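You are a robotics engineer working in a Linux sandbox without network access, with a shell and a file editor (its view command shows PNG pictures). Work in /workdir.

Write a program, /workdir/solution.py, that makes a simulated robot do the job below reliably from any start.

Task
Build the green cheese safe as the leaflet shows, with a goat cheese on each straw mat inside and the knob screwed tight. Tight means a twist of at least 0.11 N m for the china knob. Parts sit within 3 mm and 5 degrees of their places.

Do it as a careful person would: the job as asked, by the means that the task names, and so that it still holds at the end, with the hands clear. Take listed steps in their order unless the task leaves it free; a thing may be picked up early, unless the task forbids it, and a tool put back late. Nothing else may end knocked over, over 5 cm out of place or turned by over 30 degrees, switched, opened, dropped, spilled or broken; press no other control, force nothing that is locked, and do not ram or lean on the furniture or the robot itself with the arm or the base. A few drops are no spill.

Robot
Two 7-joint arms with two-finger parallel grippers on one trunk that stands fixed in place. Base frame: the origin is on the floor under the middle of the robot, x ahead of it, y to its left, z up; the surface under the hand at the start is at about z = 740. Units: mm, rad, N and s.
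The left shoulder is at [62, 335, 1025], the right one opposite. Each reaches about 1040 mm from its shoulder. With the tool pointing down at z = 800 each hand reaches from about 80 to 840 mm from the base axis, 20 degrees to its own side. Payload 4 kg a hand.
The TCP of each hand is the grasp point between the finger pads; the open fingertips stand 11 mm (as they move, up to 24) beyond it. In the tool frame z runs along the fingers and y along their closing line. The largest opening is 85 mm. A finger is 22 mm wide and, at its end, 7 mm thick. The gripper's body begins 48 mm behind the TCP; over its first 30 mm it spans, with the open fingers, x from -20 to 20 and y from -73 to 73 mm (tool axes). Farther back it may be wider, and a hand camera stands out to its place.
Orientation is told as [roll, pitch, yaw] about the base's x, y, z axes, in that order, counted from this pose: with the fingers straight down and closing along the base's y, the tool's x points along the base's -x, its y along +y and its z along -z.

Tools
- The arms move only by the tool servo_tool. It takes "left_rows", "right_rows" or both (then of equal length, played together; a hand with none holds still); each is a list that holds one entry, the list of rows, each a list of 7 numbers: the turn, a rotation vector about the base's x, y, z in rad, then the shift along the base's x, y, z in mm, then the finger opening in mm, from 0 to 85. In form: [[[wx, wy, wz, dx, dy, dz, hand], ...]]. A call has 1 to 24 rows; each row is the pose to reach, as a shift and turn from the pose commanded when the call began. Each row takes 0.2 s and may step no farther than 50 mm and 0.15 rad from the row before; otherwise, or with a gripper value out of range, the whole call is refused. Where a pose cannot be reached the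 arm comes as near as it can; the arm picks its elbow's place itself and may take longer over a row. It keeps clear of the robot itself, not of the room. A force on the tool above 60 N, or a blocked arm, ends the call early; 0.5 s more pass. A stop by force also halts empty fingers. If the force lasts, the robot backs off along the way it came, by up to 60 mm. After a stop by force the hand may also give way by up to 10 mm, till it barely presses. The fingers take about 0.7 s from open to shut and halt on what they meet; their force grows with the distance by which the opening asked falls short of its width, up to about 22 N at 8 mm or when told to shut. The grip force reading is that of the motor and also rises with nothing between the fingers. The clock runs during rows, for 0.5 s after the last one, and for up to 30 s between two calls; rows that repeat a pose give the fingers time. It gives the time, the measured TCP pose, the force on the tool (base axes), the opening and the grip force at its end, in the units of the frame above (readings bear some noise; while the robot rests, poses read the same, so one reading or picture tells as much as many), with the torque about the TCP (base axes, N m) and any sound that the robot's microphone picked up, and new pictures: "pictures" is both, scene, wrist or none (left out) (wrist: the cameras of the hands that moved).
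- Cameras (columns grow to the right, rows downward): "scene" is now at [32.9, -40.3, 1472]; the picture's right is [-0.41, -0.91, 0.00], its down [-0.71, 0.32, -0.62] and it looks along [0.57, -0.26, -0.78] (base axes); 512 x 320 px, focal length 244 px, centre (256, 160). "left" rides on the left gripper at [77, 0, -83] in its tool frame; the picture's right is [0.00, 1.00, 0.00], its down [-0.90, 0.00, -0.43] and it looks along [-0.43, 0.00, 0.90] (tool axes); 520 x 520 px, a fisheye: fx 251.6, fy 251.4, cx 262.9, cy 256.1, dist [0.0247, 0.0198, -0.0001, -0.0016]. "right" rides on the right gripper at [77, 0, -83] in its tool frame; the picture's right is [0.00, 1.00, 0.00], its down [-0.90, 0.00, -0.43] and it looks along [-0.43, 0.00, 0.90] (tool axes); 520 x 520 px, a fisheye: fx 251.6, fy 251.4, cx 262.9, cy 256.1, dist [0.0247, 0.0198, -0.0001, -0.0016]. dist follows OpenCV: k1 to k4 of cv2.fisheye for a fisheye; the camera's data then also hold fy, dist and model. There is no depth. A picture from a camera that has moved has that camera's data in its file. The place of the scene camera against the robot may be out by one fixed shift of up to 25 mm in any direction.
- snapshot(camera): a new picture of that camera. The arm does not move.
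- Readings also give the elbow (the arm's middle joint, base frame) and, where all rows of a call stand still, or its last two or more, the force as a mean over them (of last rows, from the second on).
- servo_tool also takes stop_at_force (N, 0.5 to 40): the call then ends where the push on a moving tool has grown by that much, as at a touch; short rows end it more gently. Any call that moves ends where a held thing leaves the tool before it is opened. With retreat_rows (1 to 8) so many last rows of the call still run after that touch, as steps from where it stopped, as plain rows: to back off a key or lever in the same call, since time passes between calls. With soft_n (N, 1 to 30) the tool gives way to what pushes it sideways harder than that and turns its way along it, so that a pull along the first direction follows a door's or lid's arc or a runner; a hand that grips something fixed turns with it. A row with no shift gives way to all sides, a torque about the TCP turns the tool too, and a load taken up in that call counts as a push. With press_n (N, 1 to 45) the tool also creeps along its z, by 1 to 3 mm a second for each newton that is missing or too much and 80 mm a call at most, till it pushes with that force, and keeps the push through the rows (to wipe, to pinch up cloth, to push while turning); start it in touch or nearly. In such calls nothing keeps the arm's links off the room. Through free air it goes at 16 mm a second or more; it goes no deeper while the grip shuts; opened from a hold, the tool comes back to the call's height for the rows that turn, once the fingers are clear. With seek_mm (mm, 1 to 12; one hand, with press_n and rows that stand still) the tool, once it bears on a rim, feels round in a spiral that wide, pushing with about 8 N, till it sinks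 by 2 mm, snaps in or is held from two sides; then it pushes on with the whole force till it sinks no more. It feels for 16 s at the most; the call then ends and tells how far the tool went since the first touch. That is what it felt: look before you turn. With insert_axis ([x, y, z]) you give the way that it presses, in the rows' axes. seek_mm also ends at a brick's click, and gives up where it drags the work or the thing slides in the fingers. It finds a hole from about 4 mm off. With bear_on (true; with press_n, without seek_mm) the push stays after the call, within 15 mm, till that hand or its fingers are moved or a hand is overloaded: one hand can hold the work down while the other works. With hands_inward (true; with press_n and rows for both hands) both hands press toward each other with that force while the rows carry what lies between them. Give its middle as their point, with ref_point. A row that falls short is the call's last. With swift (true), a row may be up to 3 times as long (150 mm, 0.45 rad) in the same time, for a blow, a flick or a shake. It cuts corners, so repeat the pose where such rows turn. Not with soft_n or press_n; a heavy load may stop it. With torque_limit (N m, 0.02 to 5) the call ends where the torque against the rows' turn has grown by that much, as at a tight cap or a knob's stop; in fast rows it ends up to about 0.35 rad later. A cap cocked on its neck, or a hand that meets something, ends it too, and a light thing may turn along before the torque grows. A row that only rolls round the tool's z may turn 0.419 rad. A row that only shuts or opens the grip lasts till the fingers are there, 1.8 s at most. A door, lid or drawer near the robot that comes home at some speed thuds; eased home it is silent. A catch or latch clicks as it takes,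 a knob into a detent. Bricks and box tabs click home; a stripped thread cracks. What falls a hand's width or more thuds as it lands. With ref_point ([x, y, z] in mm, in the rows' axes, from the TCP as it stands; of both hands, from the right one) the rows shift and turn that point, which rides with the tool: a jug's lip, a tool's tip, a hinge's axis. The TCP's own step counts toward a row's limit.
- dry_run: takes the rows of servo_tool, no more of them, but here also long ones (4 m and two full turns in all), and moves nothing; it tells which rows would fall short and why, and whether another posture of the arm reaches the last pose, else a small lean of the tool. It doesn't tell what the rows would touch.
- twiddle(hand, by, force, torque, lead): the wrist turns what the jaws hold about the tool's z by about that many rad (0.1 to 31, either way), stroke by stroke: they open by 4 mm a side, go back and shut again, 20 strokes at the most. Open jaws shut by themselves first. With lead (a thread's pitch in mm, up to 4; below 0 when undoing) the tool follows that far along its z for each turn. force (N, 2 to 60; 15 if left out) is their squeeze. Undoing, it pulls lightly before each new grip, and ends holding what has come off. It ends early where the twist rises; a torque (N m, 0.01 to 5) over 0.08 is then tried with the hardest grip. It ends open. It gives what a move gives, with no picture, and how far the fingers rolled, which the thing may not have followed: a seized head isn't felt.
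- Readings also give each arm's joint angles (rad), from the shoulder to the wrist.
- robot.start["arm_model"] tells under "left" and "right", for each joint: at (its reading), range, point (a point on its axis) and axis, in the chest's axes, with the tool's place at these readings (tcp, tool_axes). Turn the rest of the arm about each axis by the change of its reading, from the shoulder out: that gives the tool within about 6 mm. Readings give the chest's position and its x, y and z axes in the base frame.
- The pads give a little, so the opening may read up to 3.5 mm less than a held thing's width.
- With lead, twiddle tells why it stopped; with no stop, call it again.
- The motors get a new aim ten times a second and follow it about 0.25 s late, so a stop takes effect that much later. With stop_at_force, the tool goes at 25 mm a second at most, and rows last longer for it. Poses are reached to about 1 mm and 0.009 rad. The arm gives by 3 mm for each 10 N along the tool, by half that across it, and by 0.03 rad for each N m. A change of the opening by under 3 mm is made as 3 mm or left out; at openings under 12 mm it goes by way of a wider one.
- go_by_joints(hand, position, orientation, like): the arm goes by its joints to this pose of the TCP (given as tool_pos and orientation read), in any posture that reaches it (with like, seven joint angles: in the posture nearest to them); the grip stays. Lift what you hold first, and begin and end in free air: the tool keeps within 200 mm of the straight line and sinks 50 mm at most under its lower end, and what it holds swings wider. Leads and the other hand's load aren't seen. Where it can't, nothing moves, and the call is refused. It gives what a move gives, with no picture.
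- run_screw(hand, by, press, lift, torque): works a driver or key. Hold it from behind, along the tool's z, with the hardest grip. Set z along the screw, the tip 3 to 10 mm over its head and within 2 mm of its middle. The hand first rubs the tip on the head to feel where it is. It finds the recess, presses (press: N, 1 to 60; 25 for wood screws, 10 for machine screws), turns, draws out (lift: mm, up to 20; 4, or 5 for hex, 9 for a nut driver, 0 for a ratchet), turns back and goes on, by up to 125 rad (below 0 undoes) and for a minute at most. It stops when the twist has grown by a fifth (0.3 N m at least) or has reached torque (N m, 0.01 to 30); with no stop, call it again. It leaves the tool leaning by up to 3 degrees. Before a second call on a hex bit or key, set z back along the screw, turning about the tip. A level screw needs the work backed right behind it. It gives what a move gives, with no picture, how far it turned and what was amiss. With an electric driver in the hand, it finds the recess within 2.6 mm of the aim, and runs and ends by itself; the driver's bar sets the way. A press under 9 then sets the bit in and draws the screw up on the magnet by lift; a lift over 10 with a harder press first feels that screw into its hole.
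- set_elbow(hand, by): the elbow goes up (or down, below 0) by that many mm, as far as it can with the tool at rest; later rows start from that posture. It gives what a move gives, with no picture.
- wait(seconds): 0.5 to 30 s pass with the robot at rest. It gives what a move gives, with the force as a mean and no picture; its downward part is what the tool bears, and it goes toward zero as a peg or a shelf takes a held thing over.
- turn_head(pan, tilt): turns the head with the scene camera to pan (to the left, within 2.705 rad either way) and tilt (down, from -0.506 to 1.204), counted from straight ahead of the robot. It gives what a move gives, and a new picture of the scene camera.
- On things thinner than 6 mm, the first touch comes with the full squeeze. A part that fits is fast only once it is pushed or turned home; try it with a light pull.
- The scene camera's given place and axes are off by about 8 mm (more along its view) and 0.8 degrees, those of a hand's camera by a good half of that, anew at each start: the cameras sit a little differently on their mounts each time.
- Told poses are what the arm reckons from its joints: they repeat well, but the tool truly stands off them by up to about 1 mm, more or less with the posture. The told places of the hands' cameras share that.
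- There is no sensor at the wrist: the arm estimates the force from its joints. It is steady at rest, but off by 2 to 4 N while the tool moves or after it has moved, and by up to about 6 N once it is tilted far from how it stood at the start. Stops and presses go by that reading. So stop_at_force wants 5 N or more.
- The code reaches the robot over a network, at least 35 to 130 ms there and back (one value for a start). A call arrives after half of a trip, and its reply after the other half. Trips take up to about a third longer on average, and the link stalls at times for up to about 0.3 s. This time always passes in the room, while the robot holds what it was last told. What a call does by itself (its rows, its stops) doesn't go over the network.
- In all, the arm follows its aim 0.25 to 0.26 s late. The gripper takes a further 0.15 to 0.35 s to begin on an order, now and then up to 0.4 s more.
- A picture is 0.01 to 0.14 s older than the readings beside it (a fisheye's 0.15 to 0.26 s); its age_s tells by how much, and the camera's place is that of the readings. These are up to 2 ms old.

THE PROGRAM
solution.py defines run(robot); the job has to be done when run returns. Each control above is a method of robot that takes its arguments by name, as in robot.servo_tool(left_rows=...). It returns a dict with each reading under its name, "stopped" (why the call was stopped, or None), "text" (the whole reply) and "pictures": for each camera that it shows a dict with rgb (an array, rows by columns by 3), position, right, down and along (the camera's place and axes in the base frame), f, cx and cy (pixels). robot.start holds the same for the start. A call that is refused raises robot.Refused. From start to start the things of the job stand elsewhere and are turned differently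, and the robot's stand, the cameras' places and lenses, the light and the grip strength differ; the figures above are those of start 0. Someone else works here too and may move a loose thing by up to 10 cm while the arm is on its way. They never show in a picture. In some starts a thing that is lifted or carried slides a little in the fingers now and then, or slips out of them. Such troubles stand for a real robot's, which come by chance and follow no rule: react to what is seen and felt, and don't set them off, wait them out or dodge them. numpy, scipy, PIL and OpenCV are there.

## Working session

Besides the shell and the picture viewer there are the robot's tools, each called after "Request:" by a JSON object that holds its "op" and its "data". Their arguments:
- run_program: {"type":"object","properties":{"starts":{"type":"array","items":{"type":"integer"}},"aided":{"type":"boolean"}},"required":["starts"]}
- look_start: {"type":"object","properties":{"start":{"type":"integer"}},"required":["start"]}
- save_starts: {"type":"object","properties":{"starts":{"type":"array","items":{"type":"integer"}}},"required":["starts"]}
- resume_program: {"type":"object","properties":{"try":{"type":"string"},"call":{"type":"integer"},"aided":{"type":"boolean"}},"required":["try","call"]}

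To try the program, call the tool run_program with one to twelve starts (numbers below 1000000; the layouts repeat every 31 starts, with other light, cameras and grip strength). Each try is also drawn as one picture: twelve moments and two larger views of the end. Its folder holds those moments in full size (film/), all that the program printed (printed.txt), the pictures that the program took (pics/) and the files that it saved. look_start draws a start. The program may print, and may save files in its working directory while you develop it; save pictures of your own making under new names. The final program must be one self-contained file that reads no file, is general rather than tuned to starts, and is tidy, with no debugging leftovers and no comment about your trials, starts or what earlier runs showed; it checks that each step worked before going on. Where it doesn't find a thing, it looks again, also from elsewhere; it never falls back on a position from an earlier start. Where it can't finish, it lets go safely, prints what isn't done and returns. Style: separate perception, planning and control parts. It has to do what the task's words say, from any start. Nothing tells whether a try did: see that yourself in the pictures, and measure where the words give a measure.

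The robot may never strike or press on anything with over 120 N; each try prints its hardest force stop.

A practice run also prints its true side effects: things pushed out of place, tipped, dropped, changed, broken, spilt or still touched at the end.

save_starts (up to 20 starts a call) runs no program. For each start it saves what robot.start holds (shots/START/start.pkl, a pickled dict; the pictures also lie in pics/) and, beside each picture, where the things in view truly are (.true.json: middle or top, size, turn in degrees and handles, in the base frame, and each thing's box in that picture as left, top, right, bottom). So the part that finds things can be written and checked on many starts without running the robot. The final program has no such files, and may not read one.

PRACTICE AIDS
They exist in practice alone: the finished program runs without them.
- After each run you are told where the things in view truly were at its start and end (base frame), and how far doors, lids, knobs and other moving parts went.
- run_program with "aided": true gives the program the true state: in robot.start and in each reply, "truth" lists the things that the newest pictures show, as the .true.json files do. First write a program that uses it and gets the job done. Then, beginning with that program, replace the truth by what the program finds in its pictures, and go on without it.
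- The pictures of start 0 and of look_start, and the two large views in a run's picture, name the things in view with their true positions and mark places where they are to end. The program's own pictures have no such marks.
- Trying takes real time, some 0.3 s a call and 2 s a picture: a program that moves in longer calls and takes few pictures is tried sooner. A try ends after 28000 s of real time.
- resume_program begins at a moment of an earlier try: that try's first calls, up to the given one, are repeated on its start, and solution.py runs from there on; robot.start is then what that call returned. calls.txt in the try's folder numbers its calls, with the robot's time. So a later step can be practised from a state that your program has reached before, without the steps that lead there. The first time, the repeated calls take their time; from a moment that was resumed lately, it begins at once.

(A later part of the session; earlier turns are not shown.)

```bash
cd /workdir; cat src/e_plan.py
```

```text
# =====================================================================================
# Planning
# =====================================================================================

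# How each kind of part is handled. height: of the grip on it; opening: before and after the grip;
# width: between the fingers; hover: its height over its place before it goes in; rise: the hand's height over
# the grip for a look; period: the least turn that leaves it the same; yaws, leans: the grips that are tried.
Hold = namedtuple("Hold", "height opening width hover rise period yaws leans")
HOLDS = {
    "cheese": Hold(27, 68, 49.3, 15, 45, np.pi / 12, degrees(0, 360, 15), np.radians([0, 12, 24, 35, -12, -24, -35])),
    "post": Hold(85, 38, 26, 20, 62, 2 * np.pi, degrees(0, 360, 90), degrees(-21, 22, 7)),
    "panel": Hold(94, 22, 6, 120, 45, np.pi, degrees(0, 360, 180), degrees(-15, 16, 5)),
    "roof": Hold(51, 54, 34, 21, 45, QUARTER, degrees(0, 360, 15), degrees(-10, 11, 5)),
    "knob": Hold(32, 52, 32.6, 22, 45, np.pi / 12, degrees(0, 360, 15), degrees(-30, 31, 10)),
}
Move = namedtuple("Move", "cost hand thing grip place")

SHOULDER = np.array([62.0, 335.0, 1025.0])
ARM_REACH, WRIST_BACK = 727.0, 309.5
ROLL_LEAST, ROLL_MOST, ROLL_SEAM = -0.15, 5.1, -0.67
CRUISE_HEIGHT = 930.0


class Arm:
    """What an arm can reach. Its roll is the tool's yaw, counted inward from the way in which the arm points."""

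    def __init__(self, side):
        self.side, self.shoulder = side, SHOULDER * (1, side, 1)

    def wrist(self, tool):
        return tool[:3, 3] - WRIST_BACK * tool[:3, 2] - self.shoulder

    def heading(self, tool):
        """The tool's yaw, unwound as the wrist has it, and the roll."""
        x, y, _ = self.wrist(tool)
        bearing, yaw = np.arctan2(y, x), np.arctan2(-tool[0, 1], tool[1, 1])
        roll = (self.side * (yaw - bearing) - ROLL_SEAM) % (2 * np.pi) + ROLL_SEAM
        return bearing + self.side * roll, roll

    def slack(self, tool):
        """By how much the pose lies within reach."""
        in_range = ROLL_LEAST < self.heading(tool)[1] < ROLL_MOST
        return ARM_REACH - np.linalg.norm(self.wrist(tool)) if in_range else -np.inf

    def ceiling(self, tool):
        """The greatest height to which the tool could be raised."""
        x, y, z = self.wrist(tool)
        return tool[2, 3] - z + np.sqrt(max(ARM_REACH ** 2 - x * x - y * y, 0))


def skin(corners, spacing):
    """Points all over a convex solid."""
    hull = ConvexHull(corners)
    points = [hull.points[hull.vertices]]
    for triangle in hull.points[hull.simplices]:
        count = int(np.linalg.norm(triangle - np.roll(triangle, 1, axis=0), axis=1).max() / spacing) + 1
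        shares = [(i, j, count - i - j) for i in range(count + 1) for j in range(count + 1 - i)]
        points.append(shares @ triangle / count)
    points = np.vstack(points)
    _, firsts = np.unique(np.round(points / spacing), axis=0, return_index=True)
    return points[np.union1d(firsts, np.arange(len(hull.vertices)))]


@functools.lru_cache(None)
def gripper_skin(*openings):
    """The gripper at these openings, with its camera and the wrist, in the tool frame."""
    blocks = [slab((-130, 42.5, 26), (-70, 42.5, 26)) + (67.5, 0, 0), lathe((-300, 48), (-90, 48))]
    return np.vstack([skin(block, 11) for block in blocks]
                     + [skin(block, 6) for opening in openings for block in gripper_blocks(opening)])


@functools.lru_cache(None)
def part_skin(name):
    return np.vstack([skin(corners, 7) for _, corners in SHAPES[name].solids])


class Relief:
    """The heights of bodies on the table, as a map."""
    CORNER, CELL, SIZE = np.array([200.0, -800.0]), 2.0, (450, 800)

    def __init__(self, shape):
        heights = np.full(self.SIZE, TABLE, np.float32)
        for planes, corners in shape.solids:
            (x0, y0), (x1, y1) = self.cells(corners.min(axis=0)), self.cells(corners.max(axis=0)) + 1
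            places = np.moveaxis(np.mgrid[x0:x1, y0:y1], 0, -1) * self.CELL + self.CORNER
            upward = np.where(np.abs(planes[:, 2]) < 1e-6, 1e-6, planes[:, 2])
            levels = -(places @ planes[:, :2].T + planes[:, 3]) / upward
            top, bottom = levels[..., upward > 0].min(axis=-1), levels[..., upward < 0].max(axis=-1)
            heights[x0:x1, y0:y1] = np.maximum(heights[x0:x1, y0:y1], np.where(top >= bottom, top, TABLE))
        self.maps = {0: heights}

    def cells(self, points):
        return np.clip(np.round((points[..., :2] - self.CORNER) / self.CELL).astype(int), 0, np.array(self.SIZE) - 1)

    def depth(self, points, margin):
        """How far the points would have to rise to be over all that lies within the margin beside them."""
        if margin not in self.maps:
            disc = cv2.getStructuringElement(cv2.MORPH_ELLIPSE, (2 * int(margin / self.CELL) + 1,) * 2)
            self.maps[margin] = cv2.dilate(self.maps[0], disc)
        cells = self.cells(points)
        return float(np.max(self.maps[margin][cells[:, 0], cells[:, 1]] - points[:, 2]))


def paced(poses, step, turn=0.14):
    """Even steps along a chain of poses, none longer than a step or a turn."""
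    places, turns = np.array(poses)[:, :3, 3], Rotation.from_matrix(np.array(poses)[:, :3, :3])
    lengths = np.maximum(np.linalg.norm(np.diff(places, axis=0), axis=1) / step,
                         (turns[1:] * turns[:-1].inv()).magnitude() / turn)
    along = np.r_[0, np.cumsum(lengths + 1e-6)]
    stops = np.linspace(0, along[-1], int(np.ceil(along[-1])) + 1)[1:]
    places = np.column_stack([np.interp(stops, along, values) for values in places.T])
    return [frame(*pair) for pair in zip(places, Slerp(along, turns)(stops).as_matrix())]


def sweep(arm, start, end, bow, haste):
    """A close chain of poses from start to end, bowed aside, and turning early (haste under 1) or late."""
    first, last = arm.heading(start)[0], arm.heading(end)[0]
    count = 2 + int(max((distance(start, end) + 2 * np.linalg.norm(bow)) / 12, abs(last - first) / 0.1))
    shares = np.linspace(0, 1, count)
    turning = np.clip(shares / haste, 0, 1) if haste < 1 else np.clip(1 - (1 - shares) * haste, 0, 1)
    leans = Slerp([0, 1], Rotation.from_matrix([spin(-first * UP) @ start[:3, :3], spin(-last * UP) @ end[:3, :3]]))
    turns = Rotation.from_rotvec(np.outer(first + (last - first) * turning, UP)) * leans(turning)
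    places = (np.outer(1 - shares, start[:3, 3]) + np.outer(shares, end[:3, 3])
              + np.outer(4 * shares * (1 - shares), (*bow, 0)))
    return [frame(*pair) for pair in zip(places, turns.as_matrix())]


def overpass(arm, chain, body, relief, margin, cruise):
    """The chain at heights at which the body clears the relief, or None where that is out of reach."""
    heights, ceilings = np.array([(pose[2, 3], arm.ceiling(pose)) for pose in chain]).T
    needs = heights + margin + [relief.depth(carry(pose, body), margin) for pose in chain]
    needs = np.max([needs, np.r_[needs[1:], 0], np.r_[0, needs[:-1]]], axis=0)
    if (needs > ceilings).any() or not all(np.isfinite(arm.slack(pose)) for pose in chain[len(chain) // 4:]):
        return None
    wanted = np.maximum(needs, np.r_[heights[0], np.full(len(chain) - 2, cruise), heights[-1]])
    wanted = np.minimum(np.maximum.accumulate(wanted), np.maximum.accumulate(wanted[::-1])[::-1])
    steps = np.arange(len(chain))
    wanted = np.max(wanted - 12 * np.abs(steps - steps[:, None]), axis=1)
    return [raised(pose, by) for pose, by in zip(chain, np.minimum(wanted, ceilings) - heights)]


def route(arm, start, end, body, relief, cruise=0.0):
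    """Three legs of poses from start to end: straight up, over all that is in the way, straight down; or None."""
    bows = [np.zeros(2)] + [way[:2] for reach in (50, 110) for way in ring(reach, 0, 8)]
    for margin, (bow, haste) in itertools.product((14, 8), itertools.product(bows, (1, 0.5, 2))):
        chain = overpass(arm, sweep(arm, start, end, bow, haste), body, relief, margin, cruise)
        if chain:
            return [[start, chain[0]], chain, [chain[-1], end]]
    return None


def stances(arm, name, pose, relief, lift, upright=False):
    """The grips, as (yaw, lean), by which the arm can hold a part at a pose and lift it; each with cost and yaw."""
    hold, found = HOLDS[name], {}
    body = gripper_skin(hold.opening, hold.width)
    for yaw, lean in itertools.product(hold.yaws, [0.0] if upright else hold.leans):
        tool = pose @ tool_pose(0, 0, hold.height, yaw, lean)
        slack = arm.slack(raised(tool, lift))
        if slack > 0:
            points = carry(tool, body)
            crowding = next((cost for margin, cost in ((12, 0), (6, 1.5), (2, 5))
                             if relief.depth(points, margin) < -2), None)
            if crowding is not None:
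                heading, roll = arm.heading(tool)
                awkwardness = 0.3 * abs(roll - 0.8) + 14 * abs(lean) + 0.1 * max(0, 20 - slack)
                found[yaw, lean] = (crowding + awkwardness, heading)
    return found


class Planner:
    """Chooses hands, grips and ways. `can_follow(hand, legs)` asks the robot whether a way is within reach."""

    def __init__(self, room, hands, can_follow):
        self.room, self.hands, self.can_follow = room, hands, can_follow

    def relief(self, *left_out):
        return Relief(self.room.around(*left_out, *self.hands))

    def way(self, hand, end, opening):
        """The legs by which a hand gets from where it is to a pose, with what it holds."""
        body = gripper_skin(hand.aim, opening)
        if hand.thing:
            body = np.vstack([body, carry(hand.thing.place, part_skin(hand.thing.name))])
        return route(hand.arm, hand.pose, end, body, self.relief(), 0.0 if hand.thing else CRUISE_HEIGHT)

    def choices(self, thing, place, upright):
        """The best move of each hand and lean that takes the thing to the place, as far as its two ends go."""
        hold, relief, best = HOLDS[thing.name], self.relief(thing), {}
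        for hand in self.hands:
            picks = stances(hand.arm, thing.name, thing.pose, relief, hold.rise, upright)
            lift = max(hold.rise, hold.hover)
            drops = stances(hand.arm, thing.name, place, relief, lift, upright) if picks else {}
            now = hand.arm.heading(hand.pose)[0]
            for ((yaw, lean), (first, turn)), ((last_yaw, last_lean), (last, last_turn)) in itertools.product(
                    picks.items(), drops.items()):
                if lean == last_lean and abs(wrap(last_yaw - yaw, hold.period)) < 1e-3:
                    cost = first + last + 0.4 * abs(turn - now) + 0.8 * abs(last_turn - turn)
                    key = (hand, lean, round(last_turn))
                    if key not in best or cost < best[key].cost:
                        best[key] = Move(cost, hand, thing, tool_pose(0, 0, hold.height, yaw, lean),
                                         place @ turned(last_yaw - yaw))
        return list(best.values())

    def carrying(self, move):
        """The legs of a move from the grip to the part's place, or None."""
        hold, thing = HOLDS[move.thing.name], move.thing
        body = np.vstack([gripper_skin(hold.width), carry(inverse(move.grip), part_skin(thing.name))])
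        start, end = thing.pose @ move.grip, move.place @ move.grip
        legs = route(move.hand.arm, start, raised(end, hold.hover), body, self.relief(thing))
        return legs and legs + [[raised(end, hold.hover), end]]

    def move(self, things, place, upright=False):
        """The cheapest move that takes one of the things to the place, or None."""
        moves = [move for thing in things for move in self.choices(thing, place, upright)]
        for move in sorted(moves, key=lambda move: move.cost)[:20]:
            hold, grip = HOLDS[move.thing.name], move.thing.pose @ move.grip
            above = raised(grip, hold.rise)
            carrying = self.carrying(move)
            fetching = carrying and self.way(move.hand, above, hold.opening)
            if fetching and self.can_follow(move.hand, fetching + [[above, grip]] + carrying):
                return move
        return None

    def free_spots(self, thing, near):
        """Places on the table, among the things on it, where the thing could be set down; the nearest first."""
        relief = self.relief(thing)
        corners = np.vstack([corners for _, corners in self.room.around(*self.hands).solids])
        (_, right, _), (back, left, _) = corners.min(axis=0), corners.max(axis=0)
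        spots = [flat(x, y, TABLE) for x in np.arange(self.room.front + 30, min(back, 750), 25)
                 for y in np.arange(right + 50, left - 30, 25)]
        spots = [spot for spot in spots if relief.depth(carry(spot, part_skin(thing.name)), 24) <= 0]
        return sorted(spots, key=lambda spot: distance(spot, near))

    def relay(self, thing, place, upright=False):
        """A move to a spot on the table from which a new grip, of either hand, takes the thing to the place."""
        before = thing.bearer, thing.place
        for spot in self.free_spots(thing, place)[:80]:
            thing.put(spot)
            onward = [move for move in self.choices(thing, place, upright) if move.cost < 9]
            onward = any(self.carrying(move) for move in sorted(onward, key=lambda move: move.cost)[:3])
            thing.bearer, thing.place = before
            move = onward and self.move([thing], spot)
            if move:
                return move
        return None

    def placing(self, hand, place):
        """The best of the turns of a place that are the same for the held part, or None if none is in reach."""
        thing, relief, options = hand.thing, self.relief(), []
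        hold, now = HOLDS[thing.name], hand.arm.heading(hand.pose)[0]
        for turn in np.arange(0, 2 * np.pi - 1e-3, hold.period):
            tool = place @ turned(turn) @ inverse(thing.place)
            points = carry(tool, gripper_skin(hold.opening, hold.width))
            if hand.arm.slack(raised(tool, hold.hover)) > -4 and relief.depth(points, 2) < 0:
                crowding = sum(relief.depth(points, margin) > -2 for margin in (6, 12))
                options.append((2 * crowding + abs(hand.arm.heading(tool)[0] - now), turn))
        return next((place @ turned(turn) for _, turn in sorted(options) if self.way(
            hand, raised(place @ turned(turn), hold.hover) @ inverse(thing.place), hand.aim)), None)

    def shortfall(self, floor):
        """By how much the farthest place of a post or panel lies out of reach for an upright grip."""
        arm = min(self.hands, key=lambda hand: np.linalg.norm(hand.arm.wrist(self.room.holder.pose))).arm
        tools = [floor @ place @ tool_pose(0, 0, HOLDS[name].height + max(HOLDS[name].hover, HOLDS[name].rise))
                 for name, places in (("post", POST_PLACES), ("panel", PANEL_PLACES)) for place in places]
        return max(0.0, max(np.linalg.norm(arm.wrist(tool)) for tool in tools) - ARM_REACH + 10)

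    def pull(self):
        """The shift along one of its sides that brings the floor best within reach, without meeting anything."""
        floor, relief = self.room.floor.pose, self.relief(self.room.floor)
        options = [(self.shortfall(floor), np.zeros(3))]
        for side in range(4):
            for length in range(10, 140, 5):
                shift = length * (floor @ turned(side * QUARTER))[:3, 0]
                points = carry(shifted(floor, shift), part_skin("floor"))
                if relief.depth(points, 6) > 0.5 or points[:, 0].min() < self.room.front - 25:
                    break
                options.append((self.shortfall(shifted(floor, shift)) + 0.1 * length, shift))
        return min(options, key=lambda option: option[0])[1]
```

```bash
cd /workdir; cat src/f_ctrl.py src/g_job.py
```

```text
# =====================================================================================
# Control
# =====================================================================================

WIDE_OPEN = 85.0
CALL_ROWS = 22
EMPTY_STEP, LOADED_STEP, SLOW_STEP = 45.0, 28.0, 5.0
USUAL_JOINTS = [-0.5, 0.44, -0.74, 1.54, 0.3, 1.28, 2.71]


class Hitch(Exception):
    """A step did not go as planned; it may be tried again after a new look."""


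class Hand(Body):
    """A gripper with its camera. `aim` is the opening last asked of it, `thing` what it holds."""

    def __init__(self, name, side):
        super().__init__(name)
        self.arm, self.mount = Arm(side), np.zeros(6)
        self.aim, self.thing = WIDE_OPEN, None
        self.opening = self.squeeze = self.joints = None

    def read(self, reply):
        turn = Rotation.from_euler("xyz", reply[f"{self.name}_orientation"]).as_matrix()
        self.place = frame(reply[f"{self.name}_tool_pos"], turn @ TOOL_DOWN)
        self.opening, self.squeeze = reply[f"{self.name}_gripper_width"], reply[f"{self.name}_finger_force"]
        self.joints = reply[f"{self.name}_joint angles"]

    def station(self, x, y, z, yaw=0.0, lean=0.0):
        """A pose given for the left hand, mirrored for the right one."""
        return tool_pose(x, self.arm.side * y, z, self.arm.side * yaw, lean)

    def rows(self, poses):
        rows, last = [], np.zeros(3)
        for pose in poses:
            turn = turn_between(self.pose, pose)
            if turn @ last < -1:
                turn *= 1 - 2 * np.pi / np.linalg.norm(turn)
            rows.append([*map(float, turn), *map(float, pose[:3, 3] - self.pose[:3, 3]), float(self.aim)])
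            last = turn
        return [rows]


class Rig:
    """The robot's two hands, moved by poses."""

    def __init__(self, robot):
        self.robot, self.hands = robot, [Hand("left", 1), Hand("right", -1)]
        self.take(robot.start)

    def take(self, reply):
        self.reply = reply
        for hand in self.hands:
            hand.read(reply)
        return reply

    def view(self, hand):
        """What the hand's camera showed at the end of the last call."""
        return View(self.reply["pictures"][hand.name], hand.pose, hand.opening, hand.mount)

    def can_follow(self, hand, legs):
        poses = [pose for leg in legs for pose in paced(leg, 200, 0.9)][:24]
        try:
            reply = self.robot.dry_run(**{f"{hand.name}_rows": hand.rows(poses)})
        except self.robot.Refused as refusal:
            note("dry refused", refusal)  #DEV
            return True
        note("dry", hand.name, len(poses), reply["text"][:300] if reply.get(f"{hand.name} hand would fall short") else "ok")  #DEV
        return not reply.get(f"{hand.name} hand would fall short")

    def play(self, paths, look=False, **options):
        """Runs each hand through its poses; tells whether they got to the end unstopped."""
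        count = max(map(len, paths.values())) + 2 * look
        paths = {hand: path + path[-1:] * (count - len(path)) for hand, path in paths.items()}
        for first in range(0, count, CALL_ROWS):
            rows = {f"{hand.name}_rows": hand.rows(path[first:first + CALL_ROWS]) for hand, path in paths.items()}
            pictures = {"pictures": "wrist"} if look and first + CALL_ROWS >= count else {}
            reply = self.take(self.robot.servo_tool(**rows, **pictures, **options))
            if "out of reach" in reply["text"]:
                note("short", reply["text"][-400:])  #DEV
                raise Hitch("a pose was out of reach")
            if reply["stopped"]:
                note("stopped", reply["stopped"])  #DEV
                for hand in paths:
                    if hand.thing and "left the tool" in reply["stopped"]:
                        thing, hand.thing = hand.thing, None
                        thing.put(None)
                        raise Hitch(f"the {thing.name} slipped out of the hand")
                return False
        return True

    def follow(self, paths, look=False):
        if not self.play(paths, look):
            raise Hitch(self.reply["stopped"])

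    def straight(self, hand, pose, step=LOADED_STEP, look=False):
        self.follow({hand: paced([hand.pose, pose], step)}, look)

    def feel(self, hand, poses, force):
        """Moves slowly through the poses till the hand meets a force; tells whether it went all the way."""
        path = [pose for leg in zip([hand.pose] + poses, poses) for pose in paced(leg, SLOW_STEP, 0.03)]
        return self.play({hand: path}, stop_at_force=force)

    def fingers(self, hand, *openings):
        rows = [[0.0] * 6 + [float(opening)] for opening in openings]
        hand.aim = openings[-1]
        self.take(self.robot.servo_tool(**{f"{hand.name}_rows": [rows]}))

    def unwind(self, hand, pose):
        """Brings an arm whose wrist or shoulder stands the other way round into its usual posture."""
        if hand.joints[1] < 0 or hand.joints[6] < 0:
            self.straight(hand, pose, EMPTY_STEP)
            angles = Rotation.from_matrix(pose[:3, :3] @ TOOL_DOWN).as_euler("xyz")
            self.take(self.robot.go_by_joints(hand=hand.name, position=pose[:3, 3].tolist(),
                                              orientation=angles.tolist(), like=USUAL_JOINTS))
            note("unwound", hand.name, hand.joints, self.reply["stopped"])  #DEV


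# Stations (x, y, z, yaw, lean) from which the hands' cameras see the table, and at which an idle hand waits.
OVERVIEW = [(500, 330, 1010, 0.15, 0), (580, 300, 985, 0.15, 0.3), (540, 125, 990, 0, 0)]
TURNED_VIEWS = [(520, 200, 960, 1.6, 0), (490, 170, 960, 2.9, 0)]
FURTHER_VIEWS = [(600, 440, 985, 0.3, 0.35), (430, 200, 1010, 0, 0), (600, 130, 985, 0, 0.2)]
WAITING = (420, 440, 1040, 0.4, 0)
CHEESE_SQUEEZE = (1.0, 5.5)
SEATED = 4.0
KNOB_TORQUE, KNOB_PITCH = 0.16, 1.0


class Worker:
    """The skills: looking, taking, setting in, drawing the floor near, screwing."""

    def __init__(self, robot):
        self.rig, self.room = Rig(robot), Room()
        self.hands = self.rig.hands
        self.planner = Planner(self.room, self.hands, self.can_follow)

    def can_follow(self, hand, legs):
        self.make_room(hand)
        return self.rig.can_follow(hand, legs)

    def make_room(self, hand):
        self.stand_by([other for other in self.hands if other is not hand])

    def travel(self, goals, opening=None, look=False):
        """Takes hands over all that is in the way to their poses."""
        paths = {}
        for hand, pose in goals.items():
            legs = self.planner.way(hand, pose, opening or hand.aim)
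            if not legs:
                raise Hitch(f"the {hand.name} hand has no free way")
            step = LOADED_STEP if hand.thing else EMPTY_STEP
            paths[hand], hand.aim = [pose for leg in legs for pose in paced(leg, step)], opening or hand.aim
        self.rig.follow(paths, look)

    def stand_by(self, hands):
        goals = {hand: hand.station(*WAITING) for hand in hands if distance(hand.pose, hand.station(*WAITING)) > 30}
        if goals:
            self.travel(goals)

    def tour(self, stations):
        """The views of the empty hands from these stations."""
        self.stand_by([hand for hand in self.hands if hand.thing])
        hands, views = [hand for hand in self.hands if not hand.thing], []
        for station in stations:
            self.travel({hand: hand.station(*station) for hand in hands}, WIDE_OPEN, look=True)
            views += [self.rig.view(hand) for hand in hands]
        return views

    def survey(self, views=None):
        """Finds all things anew, looking from elsewhere too for those that don't show."""
        views = views or self.tour(OVERVIEW)
        lost = self.room.update(views)
        if lost:
            further = self.tour(FURTHER_VIEWS)
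            lost = self.room.update(further + views) and self.room.update(further + self.tour(OVERVIEW))
        note("survey", [thing.name for thing in lost], self.room)  #DEV
        return lost

    def get_ready(self):
        """Measures the cameras' mounts on the roof and the floor, and finds the things."""
        for hand in self.hands:
            self.rig.unwind(hand, hand.station(*WAITING))
        for stations in (OVERVIEW, OVERVIEW[::-1], FURTHER_VIEWS):
            views = self.tour(stations + TURNED_VIEWS)
            plates = self.room.find_plates(views)
            if all([calibrate([view for view in views if view.mount is hand.mount], plates) for hand in self.hands]):
                break
        self.survey(views)

    def look_at(self, thing, hand):
        """The thing's pose in the hand's latest picture."""
        seen = self.room.sight(thing, self.rig.view(hand))
        if seen is None:
            raise Hitch(f"the {thing.root.name} is not where it was")
        return seen

    def grasp(self, hand, thing, grip):
        """Brings the hand over the thing, looks, goes down round it and shuts."""
        hold = HOLDS[thing.name]
        self.make_room(hand)
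        self.travel({hand: raised(thing.pose @ grip, hold.rise)}, hold.opening, look=True)
        seen = self.look_at(thing.bearer or thing, hand)
        if thing.bearer and not self.room.settle(thing, self.rig.view(hand), seen, (1.5, 1.5, 0.5, 0, 0, 0.01)):
            raise Hitch(f"the {thing.name} is not in the {thing.bearer.name}")
        tool = thing.pose @ grip
        note("grasp", thing.name, thing)  #DEV
        if not self.rig.feel(hand, [raised(tool, hold.rise), tool], 10):
            raise Hitch(f"the fingers met something on their way to the {thing.name}")
        if thing.name == "cheese":
            self.pinch(hand, hold.width)
        else:
            self.rig.fingers(hand, 0)
        note("gripped", hand.opening, hand.squeeze)  #DEV
        if abs(hand.opening - hold.width) > 3:
            self.rig.fingers(hand, hold.opening)
            raise Hitch(f"the fingers did not shut on the {thing.name}")

    def pinch(self, hand, width):
        """Shuts by small steps on something soft, just so far that it is held and not dented."""
        aim = width - 1.1
        for _ in range(4):
            self.rig.fingers(hand, aim + 6.4, aim + 3.2, aim, aim, aim, aim)
            note("pinch", aim, hand.opening, hand.squeeze)  #DEV
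            if CHEESE_SQUEEZE[0] <= hand.squeeze <= CHEESE_SQUEEZE[1]:
                return
            aim += 0.5 if hand.squeeze > CHEESE_SQUEEZE[1] else -0.5
            self.rig.fingers(hand, width + 8)

    def take(self, move):
        hand, thing = move.hand, move.thing
        self.grasp(hand, thing, move.grip)
        pose = thing.pose
        hand.thing, thing.built = thing, False
        thing.put(pose, hand)
        self.rig.straight(hand, raised(hand.pose, 22), 7, look=True)
        self.room.sight_held(thing, self.rig.view(hand))

    def line_up(self, hand, bearer, place):
        """Holds the part over its place, as the hand's camera sees the two; gives the place's pose."""
        thing, hover = hand.thing, HOLDS[hand.thing.name].hover
        for _ in range(3):
            self.room.sight_held(thing, self.rig.view(hand))
            goal = place
            if bearer and thing is self.room.roof:
                goal = bearer.pose @ place
            elif bearer:
                seen = self.look_at(bearer, hand) @ place
                goal = levelled(seen, seen[2, 3])
            note("line up", thing.name, (inverse(goal) @ thing.pose)[:3, 3], turn_between(goal, thing.pose), thing)  #DEV
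            if distance(goal, thing.pose) < 4 and np.linalg.norm(turn_between(goal, thing.pose)) < 0.06:
                break
            self.rig.straight(hand, raised(goal, hover) @ inverse(thing.place), 12, look=True)
        return goal

    def lower(self, hand, goal):
        """Feels the part down into its place; gives the height at which it stands over that."""
        thing = hand.thing
        tool = goal @ inverse(thing.place)
        over = raised(tool, HOLDS[thing.name].hover)
        if thing.name == "cheese":
            self.rig.feel(hand, [over, raised(tool, 0.5)], 7)
        elif not self.rig.feel(hand, [over, over, raised(tool, -2)], 8) and thing.name != "knob":
            if thing.pose[2, 3] - goal[2, 3] > SEATED:
                self.rig.feel(hand, [raised(tool, -2)], 13)
        note("lowered", (inverse(goal) @ thing.pose)[:3, 3], self.rig.reply[hand.name + "_contact_force"])  #DEV
        return thing.pose[2, 3] - goal[2, 3]

    def set_in(self, hand, bearer, place):
        """Carries the held part to its place on the bearer, or on the table, and lowers it into that."""
        thing, hold = hand.thing, HOLDS[hand.thing.name]
        self.make_room(hand)
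        over = raised(bearer.pose @ place if bearer else place, hold.hover) @ inverse(thing.place)
        if bearer and thing is self.room.roof:
            self.travel({hand: shifted(over, 150 * unit(over[:3, 0] * (1, 1, 0)))}, look=True)
            self.look_at(bearer, hand)
            over = raised(bearer.pose @ place, hold.hover) @ inverse(thing.place)
        self.travel({hand: over}, look=True)
        allowed = SEATED + (STUD_TOP - BOSS_TOP if thing is self.room.knob and bearer else 0)
        for _ in range(3):
            goal = self.line_up(hand, bearer, place)
            if self.lower(hand, goal) < allowed:
                return
            self.rig.straight(hand, raised(goal, hold.hover) @ inverse(thing.place), 12, look=True)
        raise Hitch(f"the {thing.name} does not go in")

    def let_go(self, hand, bearer, place):
        """Opens the hand, backs it off and takes a picture."""
        thing, hold = hand.thing, HOLDS[hand.thing.name]
        self.rig.fingers(hand, hold.opening)
        hand.thing, thing.bearer, thing.place = None, bearer, place
        self.rig.straight(hand, raised(hand.pose, hold.rise), 20, look=True)

    def check(self, hand, thing, place):
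        """Marks a part as built if the picture shows it in its place."""
        seen = self.look_at(thing.bearer, hand)
        shows = self.room.settle(thing, self.rig.view(hand), seen, (3, 3, 0.5, 0, 0, 0) if thing.name in ROUND
                                 else (1, 1, 0.5, 0, 0, 0.01))
        thing.built = shows and distance(thing.place, place) < 2.2
        note("check", thing.name, thing.built, distance(thing.place, place), thing)  #DEV
        if not shows:
            raise Hitch(f"the {thing.name} does not show in its place")

    def draw_near(self, post):
        """Slides the floor within reach by a post that stands in it, with the fingers closing along the pull."""
        shift, hold = self.planner.pull(), HOLDS["post"]
        note("pull", shift, self.planner.shortfall(self.room.floor.pose))  #DEV
        options = []
        for hand in self.hands:
            grips = stances(hand.arm, "post", post.pose, self.planner.relief(post), hold.rise, upright=True)
            for (yaw, _), (cost, _) in grips.items():
                grip = tool_pose(0, 0, hold.height - 10, yaw)
                tool = post.pose @ grip
                if abs(tool[:3, 1] @ shift) > 15 and hand.arm.slack(raised(shifted(tool, shift), hold.rise)) > 0:
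                    options.append((cost + distance(hand.pose, tool) / 100, hand, grip))
        if options:
            _, hand, grip = min(options, key=lambda option: option[0])
            self.grasp(hand, post, grip)
            start = hand.pose
            self.rig.feel(hand, [shifted(start, shift + 7 * unit(shift)), shifted(start, shift + 2 * unit(shift))], 14)
            self.rig.fingers(hand, hold.opening)
            self.room.floor.put(shifted(self.room.floor.pose, (hand.pose - start)[:3, 3] * (1, 1, 0)))
            self.rig.straight(hand, raised(hand.pose, hold.rise + 10), 20, look=True)
            self.look_at(post, hand)

    def screw(self, hand):
        """Turns the knob down on its stud till the twist has risen twice running; tells whether it did."""
        knob, roof, hold = self.room.knob, self.room.roof, HOLDS["knob"]
        hand.thing, knob.bearer, knob.place = None, roof, raised(KNOB_PLACE, 5)
        tight = 0
        for _ in range(9):
            reply = self.rig.take(self.rig.robot.twiddle(hand=hand.name, by=12.5, force=20, lead=KNOB_PITCH,
                                                         torque=KNOB_TORQUE))
            rolled = reply.get("fingers rolled", 0)
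            note("twiddle", reply["stopped"], rolled, reply.get("strokes"), hand.pose[:3, 3], tilt_of(hand.pose), hand.opening)  #DEV
            rose = "twist" in (reply["stopped"] or "")
            if rose and tight and rolled < 0.5:
                break
            tight, hand.aim = rose, hold.opening
            self.rig.straight(hand, hand.pose, look=True)
            seen = self.look_at(roof, hand)
            fit = self.room.fit(knob, [self.rig.view(hand)], seen @ knob.place, (0.5, 0.5, 4, 0, 0, 0))
            note("knob", fit.quality, fit.count, (inverse(seen) @ fit.pose)[:3, 3], fit.doubt, knob)  #DEV
            knob.place = flat(0, 0, max(BOSS_TOP, (inverse(seen) @ fit.pose)[2, 3]))
            self.rig.straight(hand, tool_pose(*(seen @ knob.place)[:3, 3] + hold.height * UP, hand.arm.heading(hand.pose)[0]))
        else:
            tight = False
        hand.aim = hold.opening
        self.rig.straight(hand, raised(hand.pose, hold.rise), 20, look=True)
        return tight


# =====================================================================================
# The job
# =====================================================================================

SPARE_TRIES = 2
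FAR_OUT = 30.0


class Unfinished(Exception):
    """A step could not be done."""


class Job:
    """The leaflet's steps, in their order."""

    def __init__(self, robot):
        self.worker = Worker(robot)
        self.room, self.planner, self.hands = self.worker.room, self.worker.planner, self.worker.hands
        self.pulls = 0

    def build(self):
        room = self.room
        self.worker.get_ready()
        self.fill(room.cheeses, room.floor, MAT_PLACES)
        self.fill(room.posts, room.floor, POST_PLACES)
        self.fill(room.panels, room.floor, PANEL_PLACES)
        self.fill([room.roof], room.floor, [ROOF_PLACE])
        self.fill([room.knob], room.roof, [KNOB_PLACE])

    def fill(self, parts, bearer, places):
        """Sets a part into each of the places; after a hitch it looks round and tries again."""
        hitch = None
        for _ in range(len(parts) + SPARE_TRIES):
            free = [place for place in places
                    if not any(part.built and distance(part.place, place) < 5 for part in parts)]
            if not free:
                return
            try:
                if hitch:
                    self.worker.survey()
                    hitch = None
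                self.add([part for part in parts if not part.built and part.known], bearer, free)
            except (Hitch, self.worker.rig.robot.Refused) as trouble:
                hitch = trouble
                print(f"Looking again: {hitch}")
        if not all(part.built for part in parts):
            raise Unfinished(hitch or f"no {parts[0].name} came to lie well")

    def add(self, parts, bearer, free):
        """Brings one part to the farthest free place, or, if the floor is too far out, first draws that near."""
        worker, room = self.worker, self.room
        if not parts or not bearer.known:
            raise Hitch(f"a part for the {bearer.name}, or the {bearer.name} itself, was not found")
        arm = min(self.hands, key=lambda hand: np.linalg.norm(hand.arm.wrist(parts[0].pose))).arm
        free = sorted(free, key=lambda place: -np.linalg.norm(arm.wrist(bearer.pose @ place)))
        if (parts[0].name in ("post", "panel") and self.pulls < 2 and room.holder.known
                and self.planner.shortfall(room.floor.pose) > FAR_OUT and np.linalg.norm(self.planner.pull()) > 15):
            handles = [post for post in room.posts if post.built]
            if handles and not any(hand.thing for hand in self.hands):
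                self.pulls += 1
                return worker.draw_near(min(handles, key=lambda post: np.linalg.norm(arm.wrist(post.pose))))
            free.reverse()
        hand, place = self.fetch(parts, bearer, free[0])
        part = hand.thing
        worker.set_in(hand, bearer, place)
        if part is room.knob:
            part.built = worker.screw(hand)
        else:
            worker.let_go(hand, bearer, place)
            worker.check(hand, part, place)

    def fetch(self, parts, bearer, place):
        """Gets a part into a hand that can set it in; gives that hand, and the place as turned for its grip."""
        worker, planner = self.worker, self.planner
        upright = parts[0] is self.room.knob
        for hand in self.hands:
            if hand.thing:
                goal = planner.placing(hand, bearer.pose @ place)
                if goal is None:
                    raise Hitch(f"the {hand.thing.name} cannot be set in as it is held")
                return hand, inverse(bearer.pose) @ goal
        move = planner.move(parts, bearer.pose @ place, upright)
        if not move and parts[0].name in ("cheese", "roof", "knob"):
            relay = planner.relay(parts[0], bearer.pose @ place, upright)
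            note("relay", relay and relay.place[:3, 3])  #DEV
            if relay:
                worker.take(relay)
                worker.set_in(relay.hand, None, relay.place)
                worker.let_go(relay.hand, None, relay.place)
                worker.look_at(relay.thing, relay.hand)
                move = planner.move(parts, bearer.pose @ place, upright)
        if not move:
            raise Hitch(f"no grip takes a {parts[0].name} to its place")
        note("move", move.thing.name, move.hand.name, move.cost, np.degrees(np.pi - tilt_of(move.grip)), move.place[:3, 3])  #DEV
        place = inverse(bearer.pose) @ move.place
        worker.take(move)
        return move.hand, place

    def wind_up(self):
        self.worker.stand_by(self.hands)


def run(robot):
    job = Job(robot)
    try:
        job.build()
        print("The cheese safe is built and its knob is tight.")
    except Unfinished as trouble:
        print(f"Not done: {trouble}")
    job.wind_up()
```

```bash
cd /workdir; ls dev runs; cat dev/build.py dev/ed.py; cat dev/tail.py 2>/dev/null; cat dev/plansim.py; cat dev/rp.py dev/show.py dev/calls.py
```

```text
dev:
build.py
cal.pkl
calls.py
devtail.py
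dims.py
e1.py
e2.py
e3.py
e4.py
e5.py
e6.py
ed.py
laytab.py
mont.py
plansim.py
pv.py
reach.py
rp.py
show.py
t1.py
t10.py
t11.py
t12.py
t13.py
t14.py
t15.py
t16.py
t17.py
t18.py
t19.py
t2.py
t20.py
t21.py
t22.py
t3.py
t4.py
t5.py
t6.py
t7.py
t8.py
t9.py
vis.py
x1.py
xlib.py

runs:
002_start1
004_start1
005_start1
006_start1
007_start10
007_start15
007_start20
008_start1
009_start34
009_start36
009_start38
009_start41
009_start42
009_start45
009_start51
009_start55
009_start58
009_start61
010_start62
010_start63
010_start64
010_start67
010_start70
010_start76
010_start82
010_start89
011_start101
011_start62
011_start64
011_start67
011_start70
011_start76
011_start82
011_start95
012_start70
import glob,sys,re
s=''.join(open(f).read().rstrip('\n')+'\n\n\n' for f in sorted(glob.glob('/workdir/src/*.py'))).rstrip('\n')+'\n'
if 'dev' in sys.argv: s+=open('/workdir/dev/devtail.py').read()
else: s=''.join(l for l in s.splitlines(True) if not l.rstrip().endswith('#DEV'))
compile(s,'solution.py','exec'); open('/workdir/solution.py','w').write(s); print(len(s.splitlines()),'lines')
def sub(f,a,b):
    f='/workdir/src/'+f; s=open(f).read(); assert s.count(a)==1,(f,s.count(a),a); open(f,'w').write(s.replace(a,b))
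def cut(f,a,b,new):
    f='/workdir/src/'+f; s=open(f).read(); i=s.index(a); j=s.index(b,i+1) if b else len(s); open(f,'w').write(s[:i]+new+s[j:])
from pv import *
import pv,time
def room_of(s):
    G=things(s); R=Room()
    R.floor.put(tp(G['cheese safe floor'][0])); R.roof.put(tp(G['cheese safe roof'][0])); R.knob.put(tp(G['china knob'][0]))
    for c,t in zip(R.cheeses,G['goat cheese']): c.put(tp(t))
    for th,n in((R.holder,'grooved post'),(R.rack,'gauze panel')):
        P=np.array(sorted([t['centre'][:2] for t in G[n]],key=lambda p:p[1])); d=P[-1]-P[0]; th.put(flat(*P.mean(0),740,np.arctan2(d[1],d[0])-QUARTER))
    for p in R.posts[2:]: p.place=p.place@turned(-QUARTER)
    L=G['cheese safe leaflet']; F=R.floor.pose
    R.leaflet.put(flat(L[0]['centre'][0]-96,L[0]['centre'][1],740) if L else flat(max(F[0,3]+150,max([c.pose[0,3]+35 for c in R.cheeses+[R.knob] if c.pose[1,3]<F[1,3]+240],default=0),R.holder.pose[0,3]+45),F[1,3],740))
    R.front=min(c[:,0].min() for _,c in R.around().solids); return R
class FakeRig:
    def __init__(s,robot): s.hands=[Hand('left',1),Hand('right',-1)]; s.robot=s; s.Refused=KeyError; s.rows=0
    def can_follow(s,h,l): return True
    def follow(s,paths,look=False):
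        s.rows+=max(map(len,paths.values()))
        for h,p in paths.items(): h.place=p[-1]
class FakeWorker(Worker):
    def get_ready(s):
        for h in s.hands: h.place=h.station(*TURNED_VIEWS[-1])
    def survey(s): pass
    def grasp(s,hand,thing,grip):
        hold=HOLDS[thing.name]; s.stand_by([o for o in s.hands if o is not hand]); s.travel({hand:raised(thing.pose@grip,hold.rise)},hold.opening); hand.place=thing.pose@grip; hand.aim=hold.width
    def look_at(s,*a): pass
    def line_up(s,hand,bearer,place): return bearer.pose@place if bearer else place
    def lower(s,hand,goal): hand.place=goal@inverse(hand.thing.place); return 0
    def check(s,h,t,p): t.built=True
    def screw(s,h): s.let_go(h,s.room.roof,KNOB_PLACE); return True
FakeRig.straight=lambda s,h,p,*a,**k:setattr(h,'place',p)
FakeRig.feel=lambda s,h,p,*a,**k:setattr(h,'place',p[-1])
FakeRig.fingers=lambda s,h,*o:setattr(h,'aim',o[-1])
pv.Rig=FakeRig; pv.Worker=FakeWorker
for s in map(int,sys.argv[1:]) if sys.argv[1:] else range(31):
    R=room_of(s); pv.Room=lambda:R; out=[]; t0=time.time()
    def nt(k,*a):
        if k=='move': out.append('%s%s%.0f/%.0f'%(a[0][:2],a[1][0].upper(),a[3],a[2]))
        if k=='pull': out.append('PULL%.0f(%.0f)'%(np.linalg.norm(a[0]),a[1]))
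        if k=='relay': out.append('RELAY%s'%(None if a[0] is None else a[0][:2].round()))
    pv.note=nt; pv.print=lambda m:out.append('!'+m[14:60]+'!'); pv.SPARE_TRIES=2
    j=pv.Job(None)
    try: j.build(); j.wind_up()
    except Exception as e: out.append('FAIL '+repr(e))
    print(s,'%.0fs'%(time.time()-t0),'rows',j.worker.rig.rows,' '.join(out),flush=True)
"""Replays a run with its own solution.py; collects every near fit (kind, view, shape, start pose, others, result)."""
import sys,pickle,os,types,io,contextlib
import numpy as np
def records(run):
    with open(f'/workdir/runs/{run}/log.pk','rb') as f:
        while True:
            try: yield pickle.load(f)
            except EOFError: return
class End(BaseException): pass
class Fake:
    class Refused(Exception): pass
    def __init__(s,run,g): s.it=records(run); s.start=next(s.it)[2]; s.g=g; s.last=s.start
    def __getattr__(s,name):
        def call(**a):
            try: n,args,r=next(s.it)
            except StopIteration: raise End()
            assert n==name,(n,name)
            s.g['_DEV']['n']+=1
            if isinstance(r,str): raise s.Refused(r)
            s.g['_DEV']['t']=r.get('time_s',0)
            if r.get('truth'): s.g['_DEV']['truth']=r['truth']
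            s.last=r; return r
        return call
def collect(run):
    g={'__name__':'sol'}; exec(compile(open(f'/workdir/runs/{run}/solution.py').read(),'sol','exec'),g); out=[]; fk=Fake(run,g); R=g['Room']
    def state(room): return [(t.name,None if t.bearer is None else room.things.index(t.bearer) if t.bearer in room.things else ('hand',t.bearer.name,t.bearer.pose.copy()),None if t.place is None else t.place.copy(),t.built) for t in room.things]
    def wrapm(name):
        f=getattr(R,name)
        def w(self,thing,view,*a,**k):
            hand=[h for h in('left','right') if h in fk.last.get('pictures',{}) and np.allclose(fk.last['pictures'][h]['position'],view.told[:3,3])][0]
            e=dict(kind=name,run=run,n=g['_DEV']['n'],thing=self.things.index(thing),name=thing.name,state=state(self),args=a,hand=hand,mount=view.mount.copy(),reply={k:v for k,v in fk.last.items()})
            r=f(self,thing,view,*a,**k); e['result']=r; out.append(e); return r
        setattr(R,name,w)
    for m in('sight','settle','sight_held'): wrapm(m)
    try:
        with contextlib.redirect_stdout(io.StringIO()): g['_run'](fk)
    except End: pass
    except Exception as e: print('replay ended',repr(e))
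    pickle.dump(out,open(f'/workdir/runs/{run}/fits.pk','wb')); return out
if __name__=='__main__':
    for r in sys.argv[1:]: print(r,len(collect(r)),flush=True)
from pv import *
from rp import records
ims=[]
for spec in sys.argv[1:]:
    run,ns=spec.split(':'); ns=[int(x) for x in ns.split(',')]
    for i,(n,a,r) in enumerate(records(run)):
        if i in ns:
            for h,p in r['pictures'].items():
                x0,y0,x1,y1=[int(x) for x in os.environ.get('B','60,60,460,460').split(',')]
                ims.append(label(p['rgb'][y0:y1,x0:x1,::-1][::-1,::-1].copy(),'%s #%d'%(run[4:],i),int(os.environ.get('S',480))))
mont(ims,int(os.environ.get('C',4)),'/workdir/v/a.png')
from rp import records
import sys,numpy as np
run,a,b=sys.argv[1],int(sys.argv[2]),int(sys.argv[3]); key=sys.argv[4] if len(sys.argv)>4 else None
for i,(n,args,r) in enumerate(records(run)):
    if i<a or i>b or isinstance(r,str) or n=='dry_run': continue
    hs=[k[:-5] for k in args if k.endswith('_rows')] or [args.get('hand','right')]
    for h in hs:
        rows=args.get(h+'_rows',[[[0]*7]])[0]
        s='%d %.0fs %s n%d d%s aim%.0f pos%s rpy%s w%.1f g%.1f F%s'%(i,r['time_s'],h[0],len(rows),np.round(rows[-1][3:6]).astype(int).tolist(),rows[-1][6],r[h+'_tool_pos'],np.degrees(r[h+'_orientation']).round().astype(int).tolist(),r[h+'_gripper_width'],r[h+'_finger_force'],r[h+'_contact_force'])
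        if key and r.get('pictures') and r.get('truth'):
            T=[t for t in r['truth'] if key in t['name'] and 'holder' not in t['name']]
            if T: t=min(T,key=lambda t:np.linalg.norm(np.subtract(t['centre'],r[h+'_tool_pos']))); s+=' T%s y%d t%d'%(t['centre'],t['yaw'],t['tilt'])
        print(s.replace(', ',','),(r['stopped'] or '')[8:60].replace('(right hand)','').replace('(left hand)',''))
```

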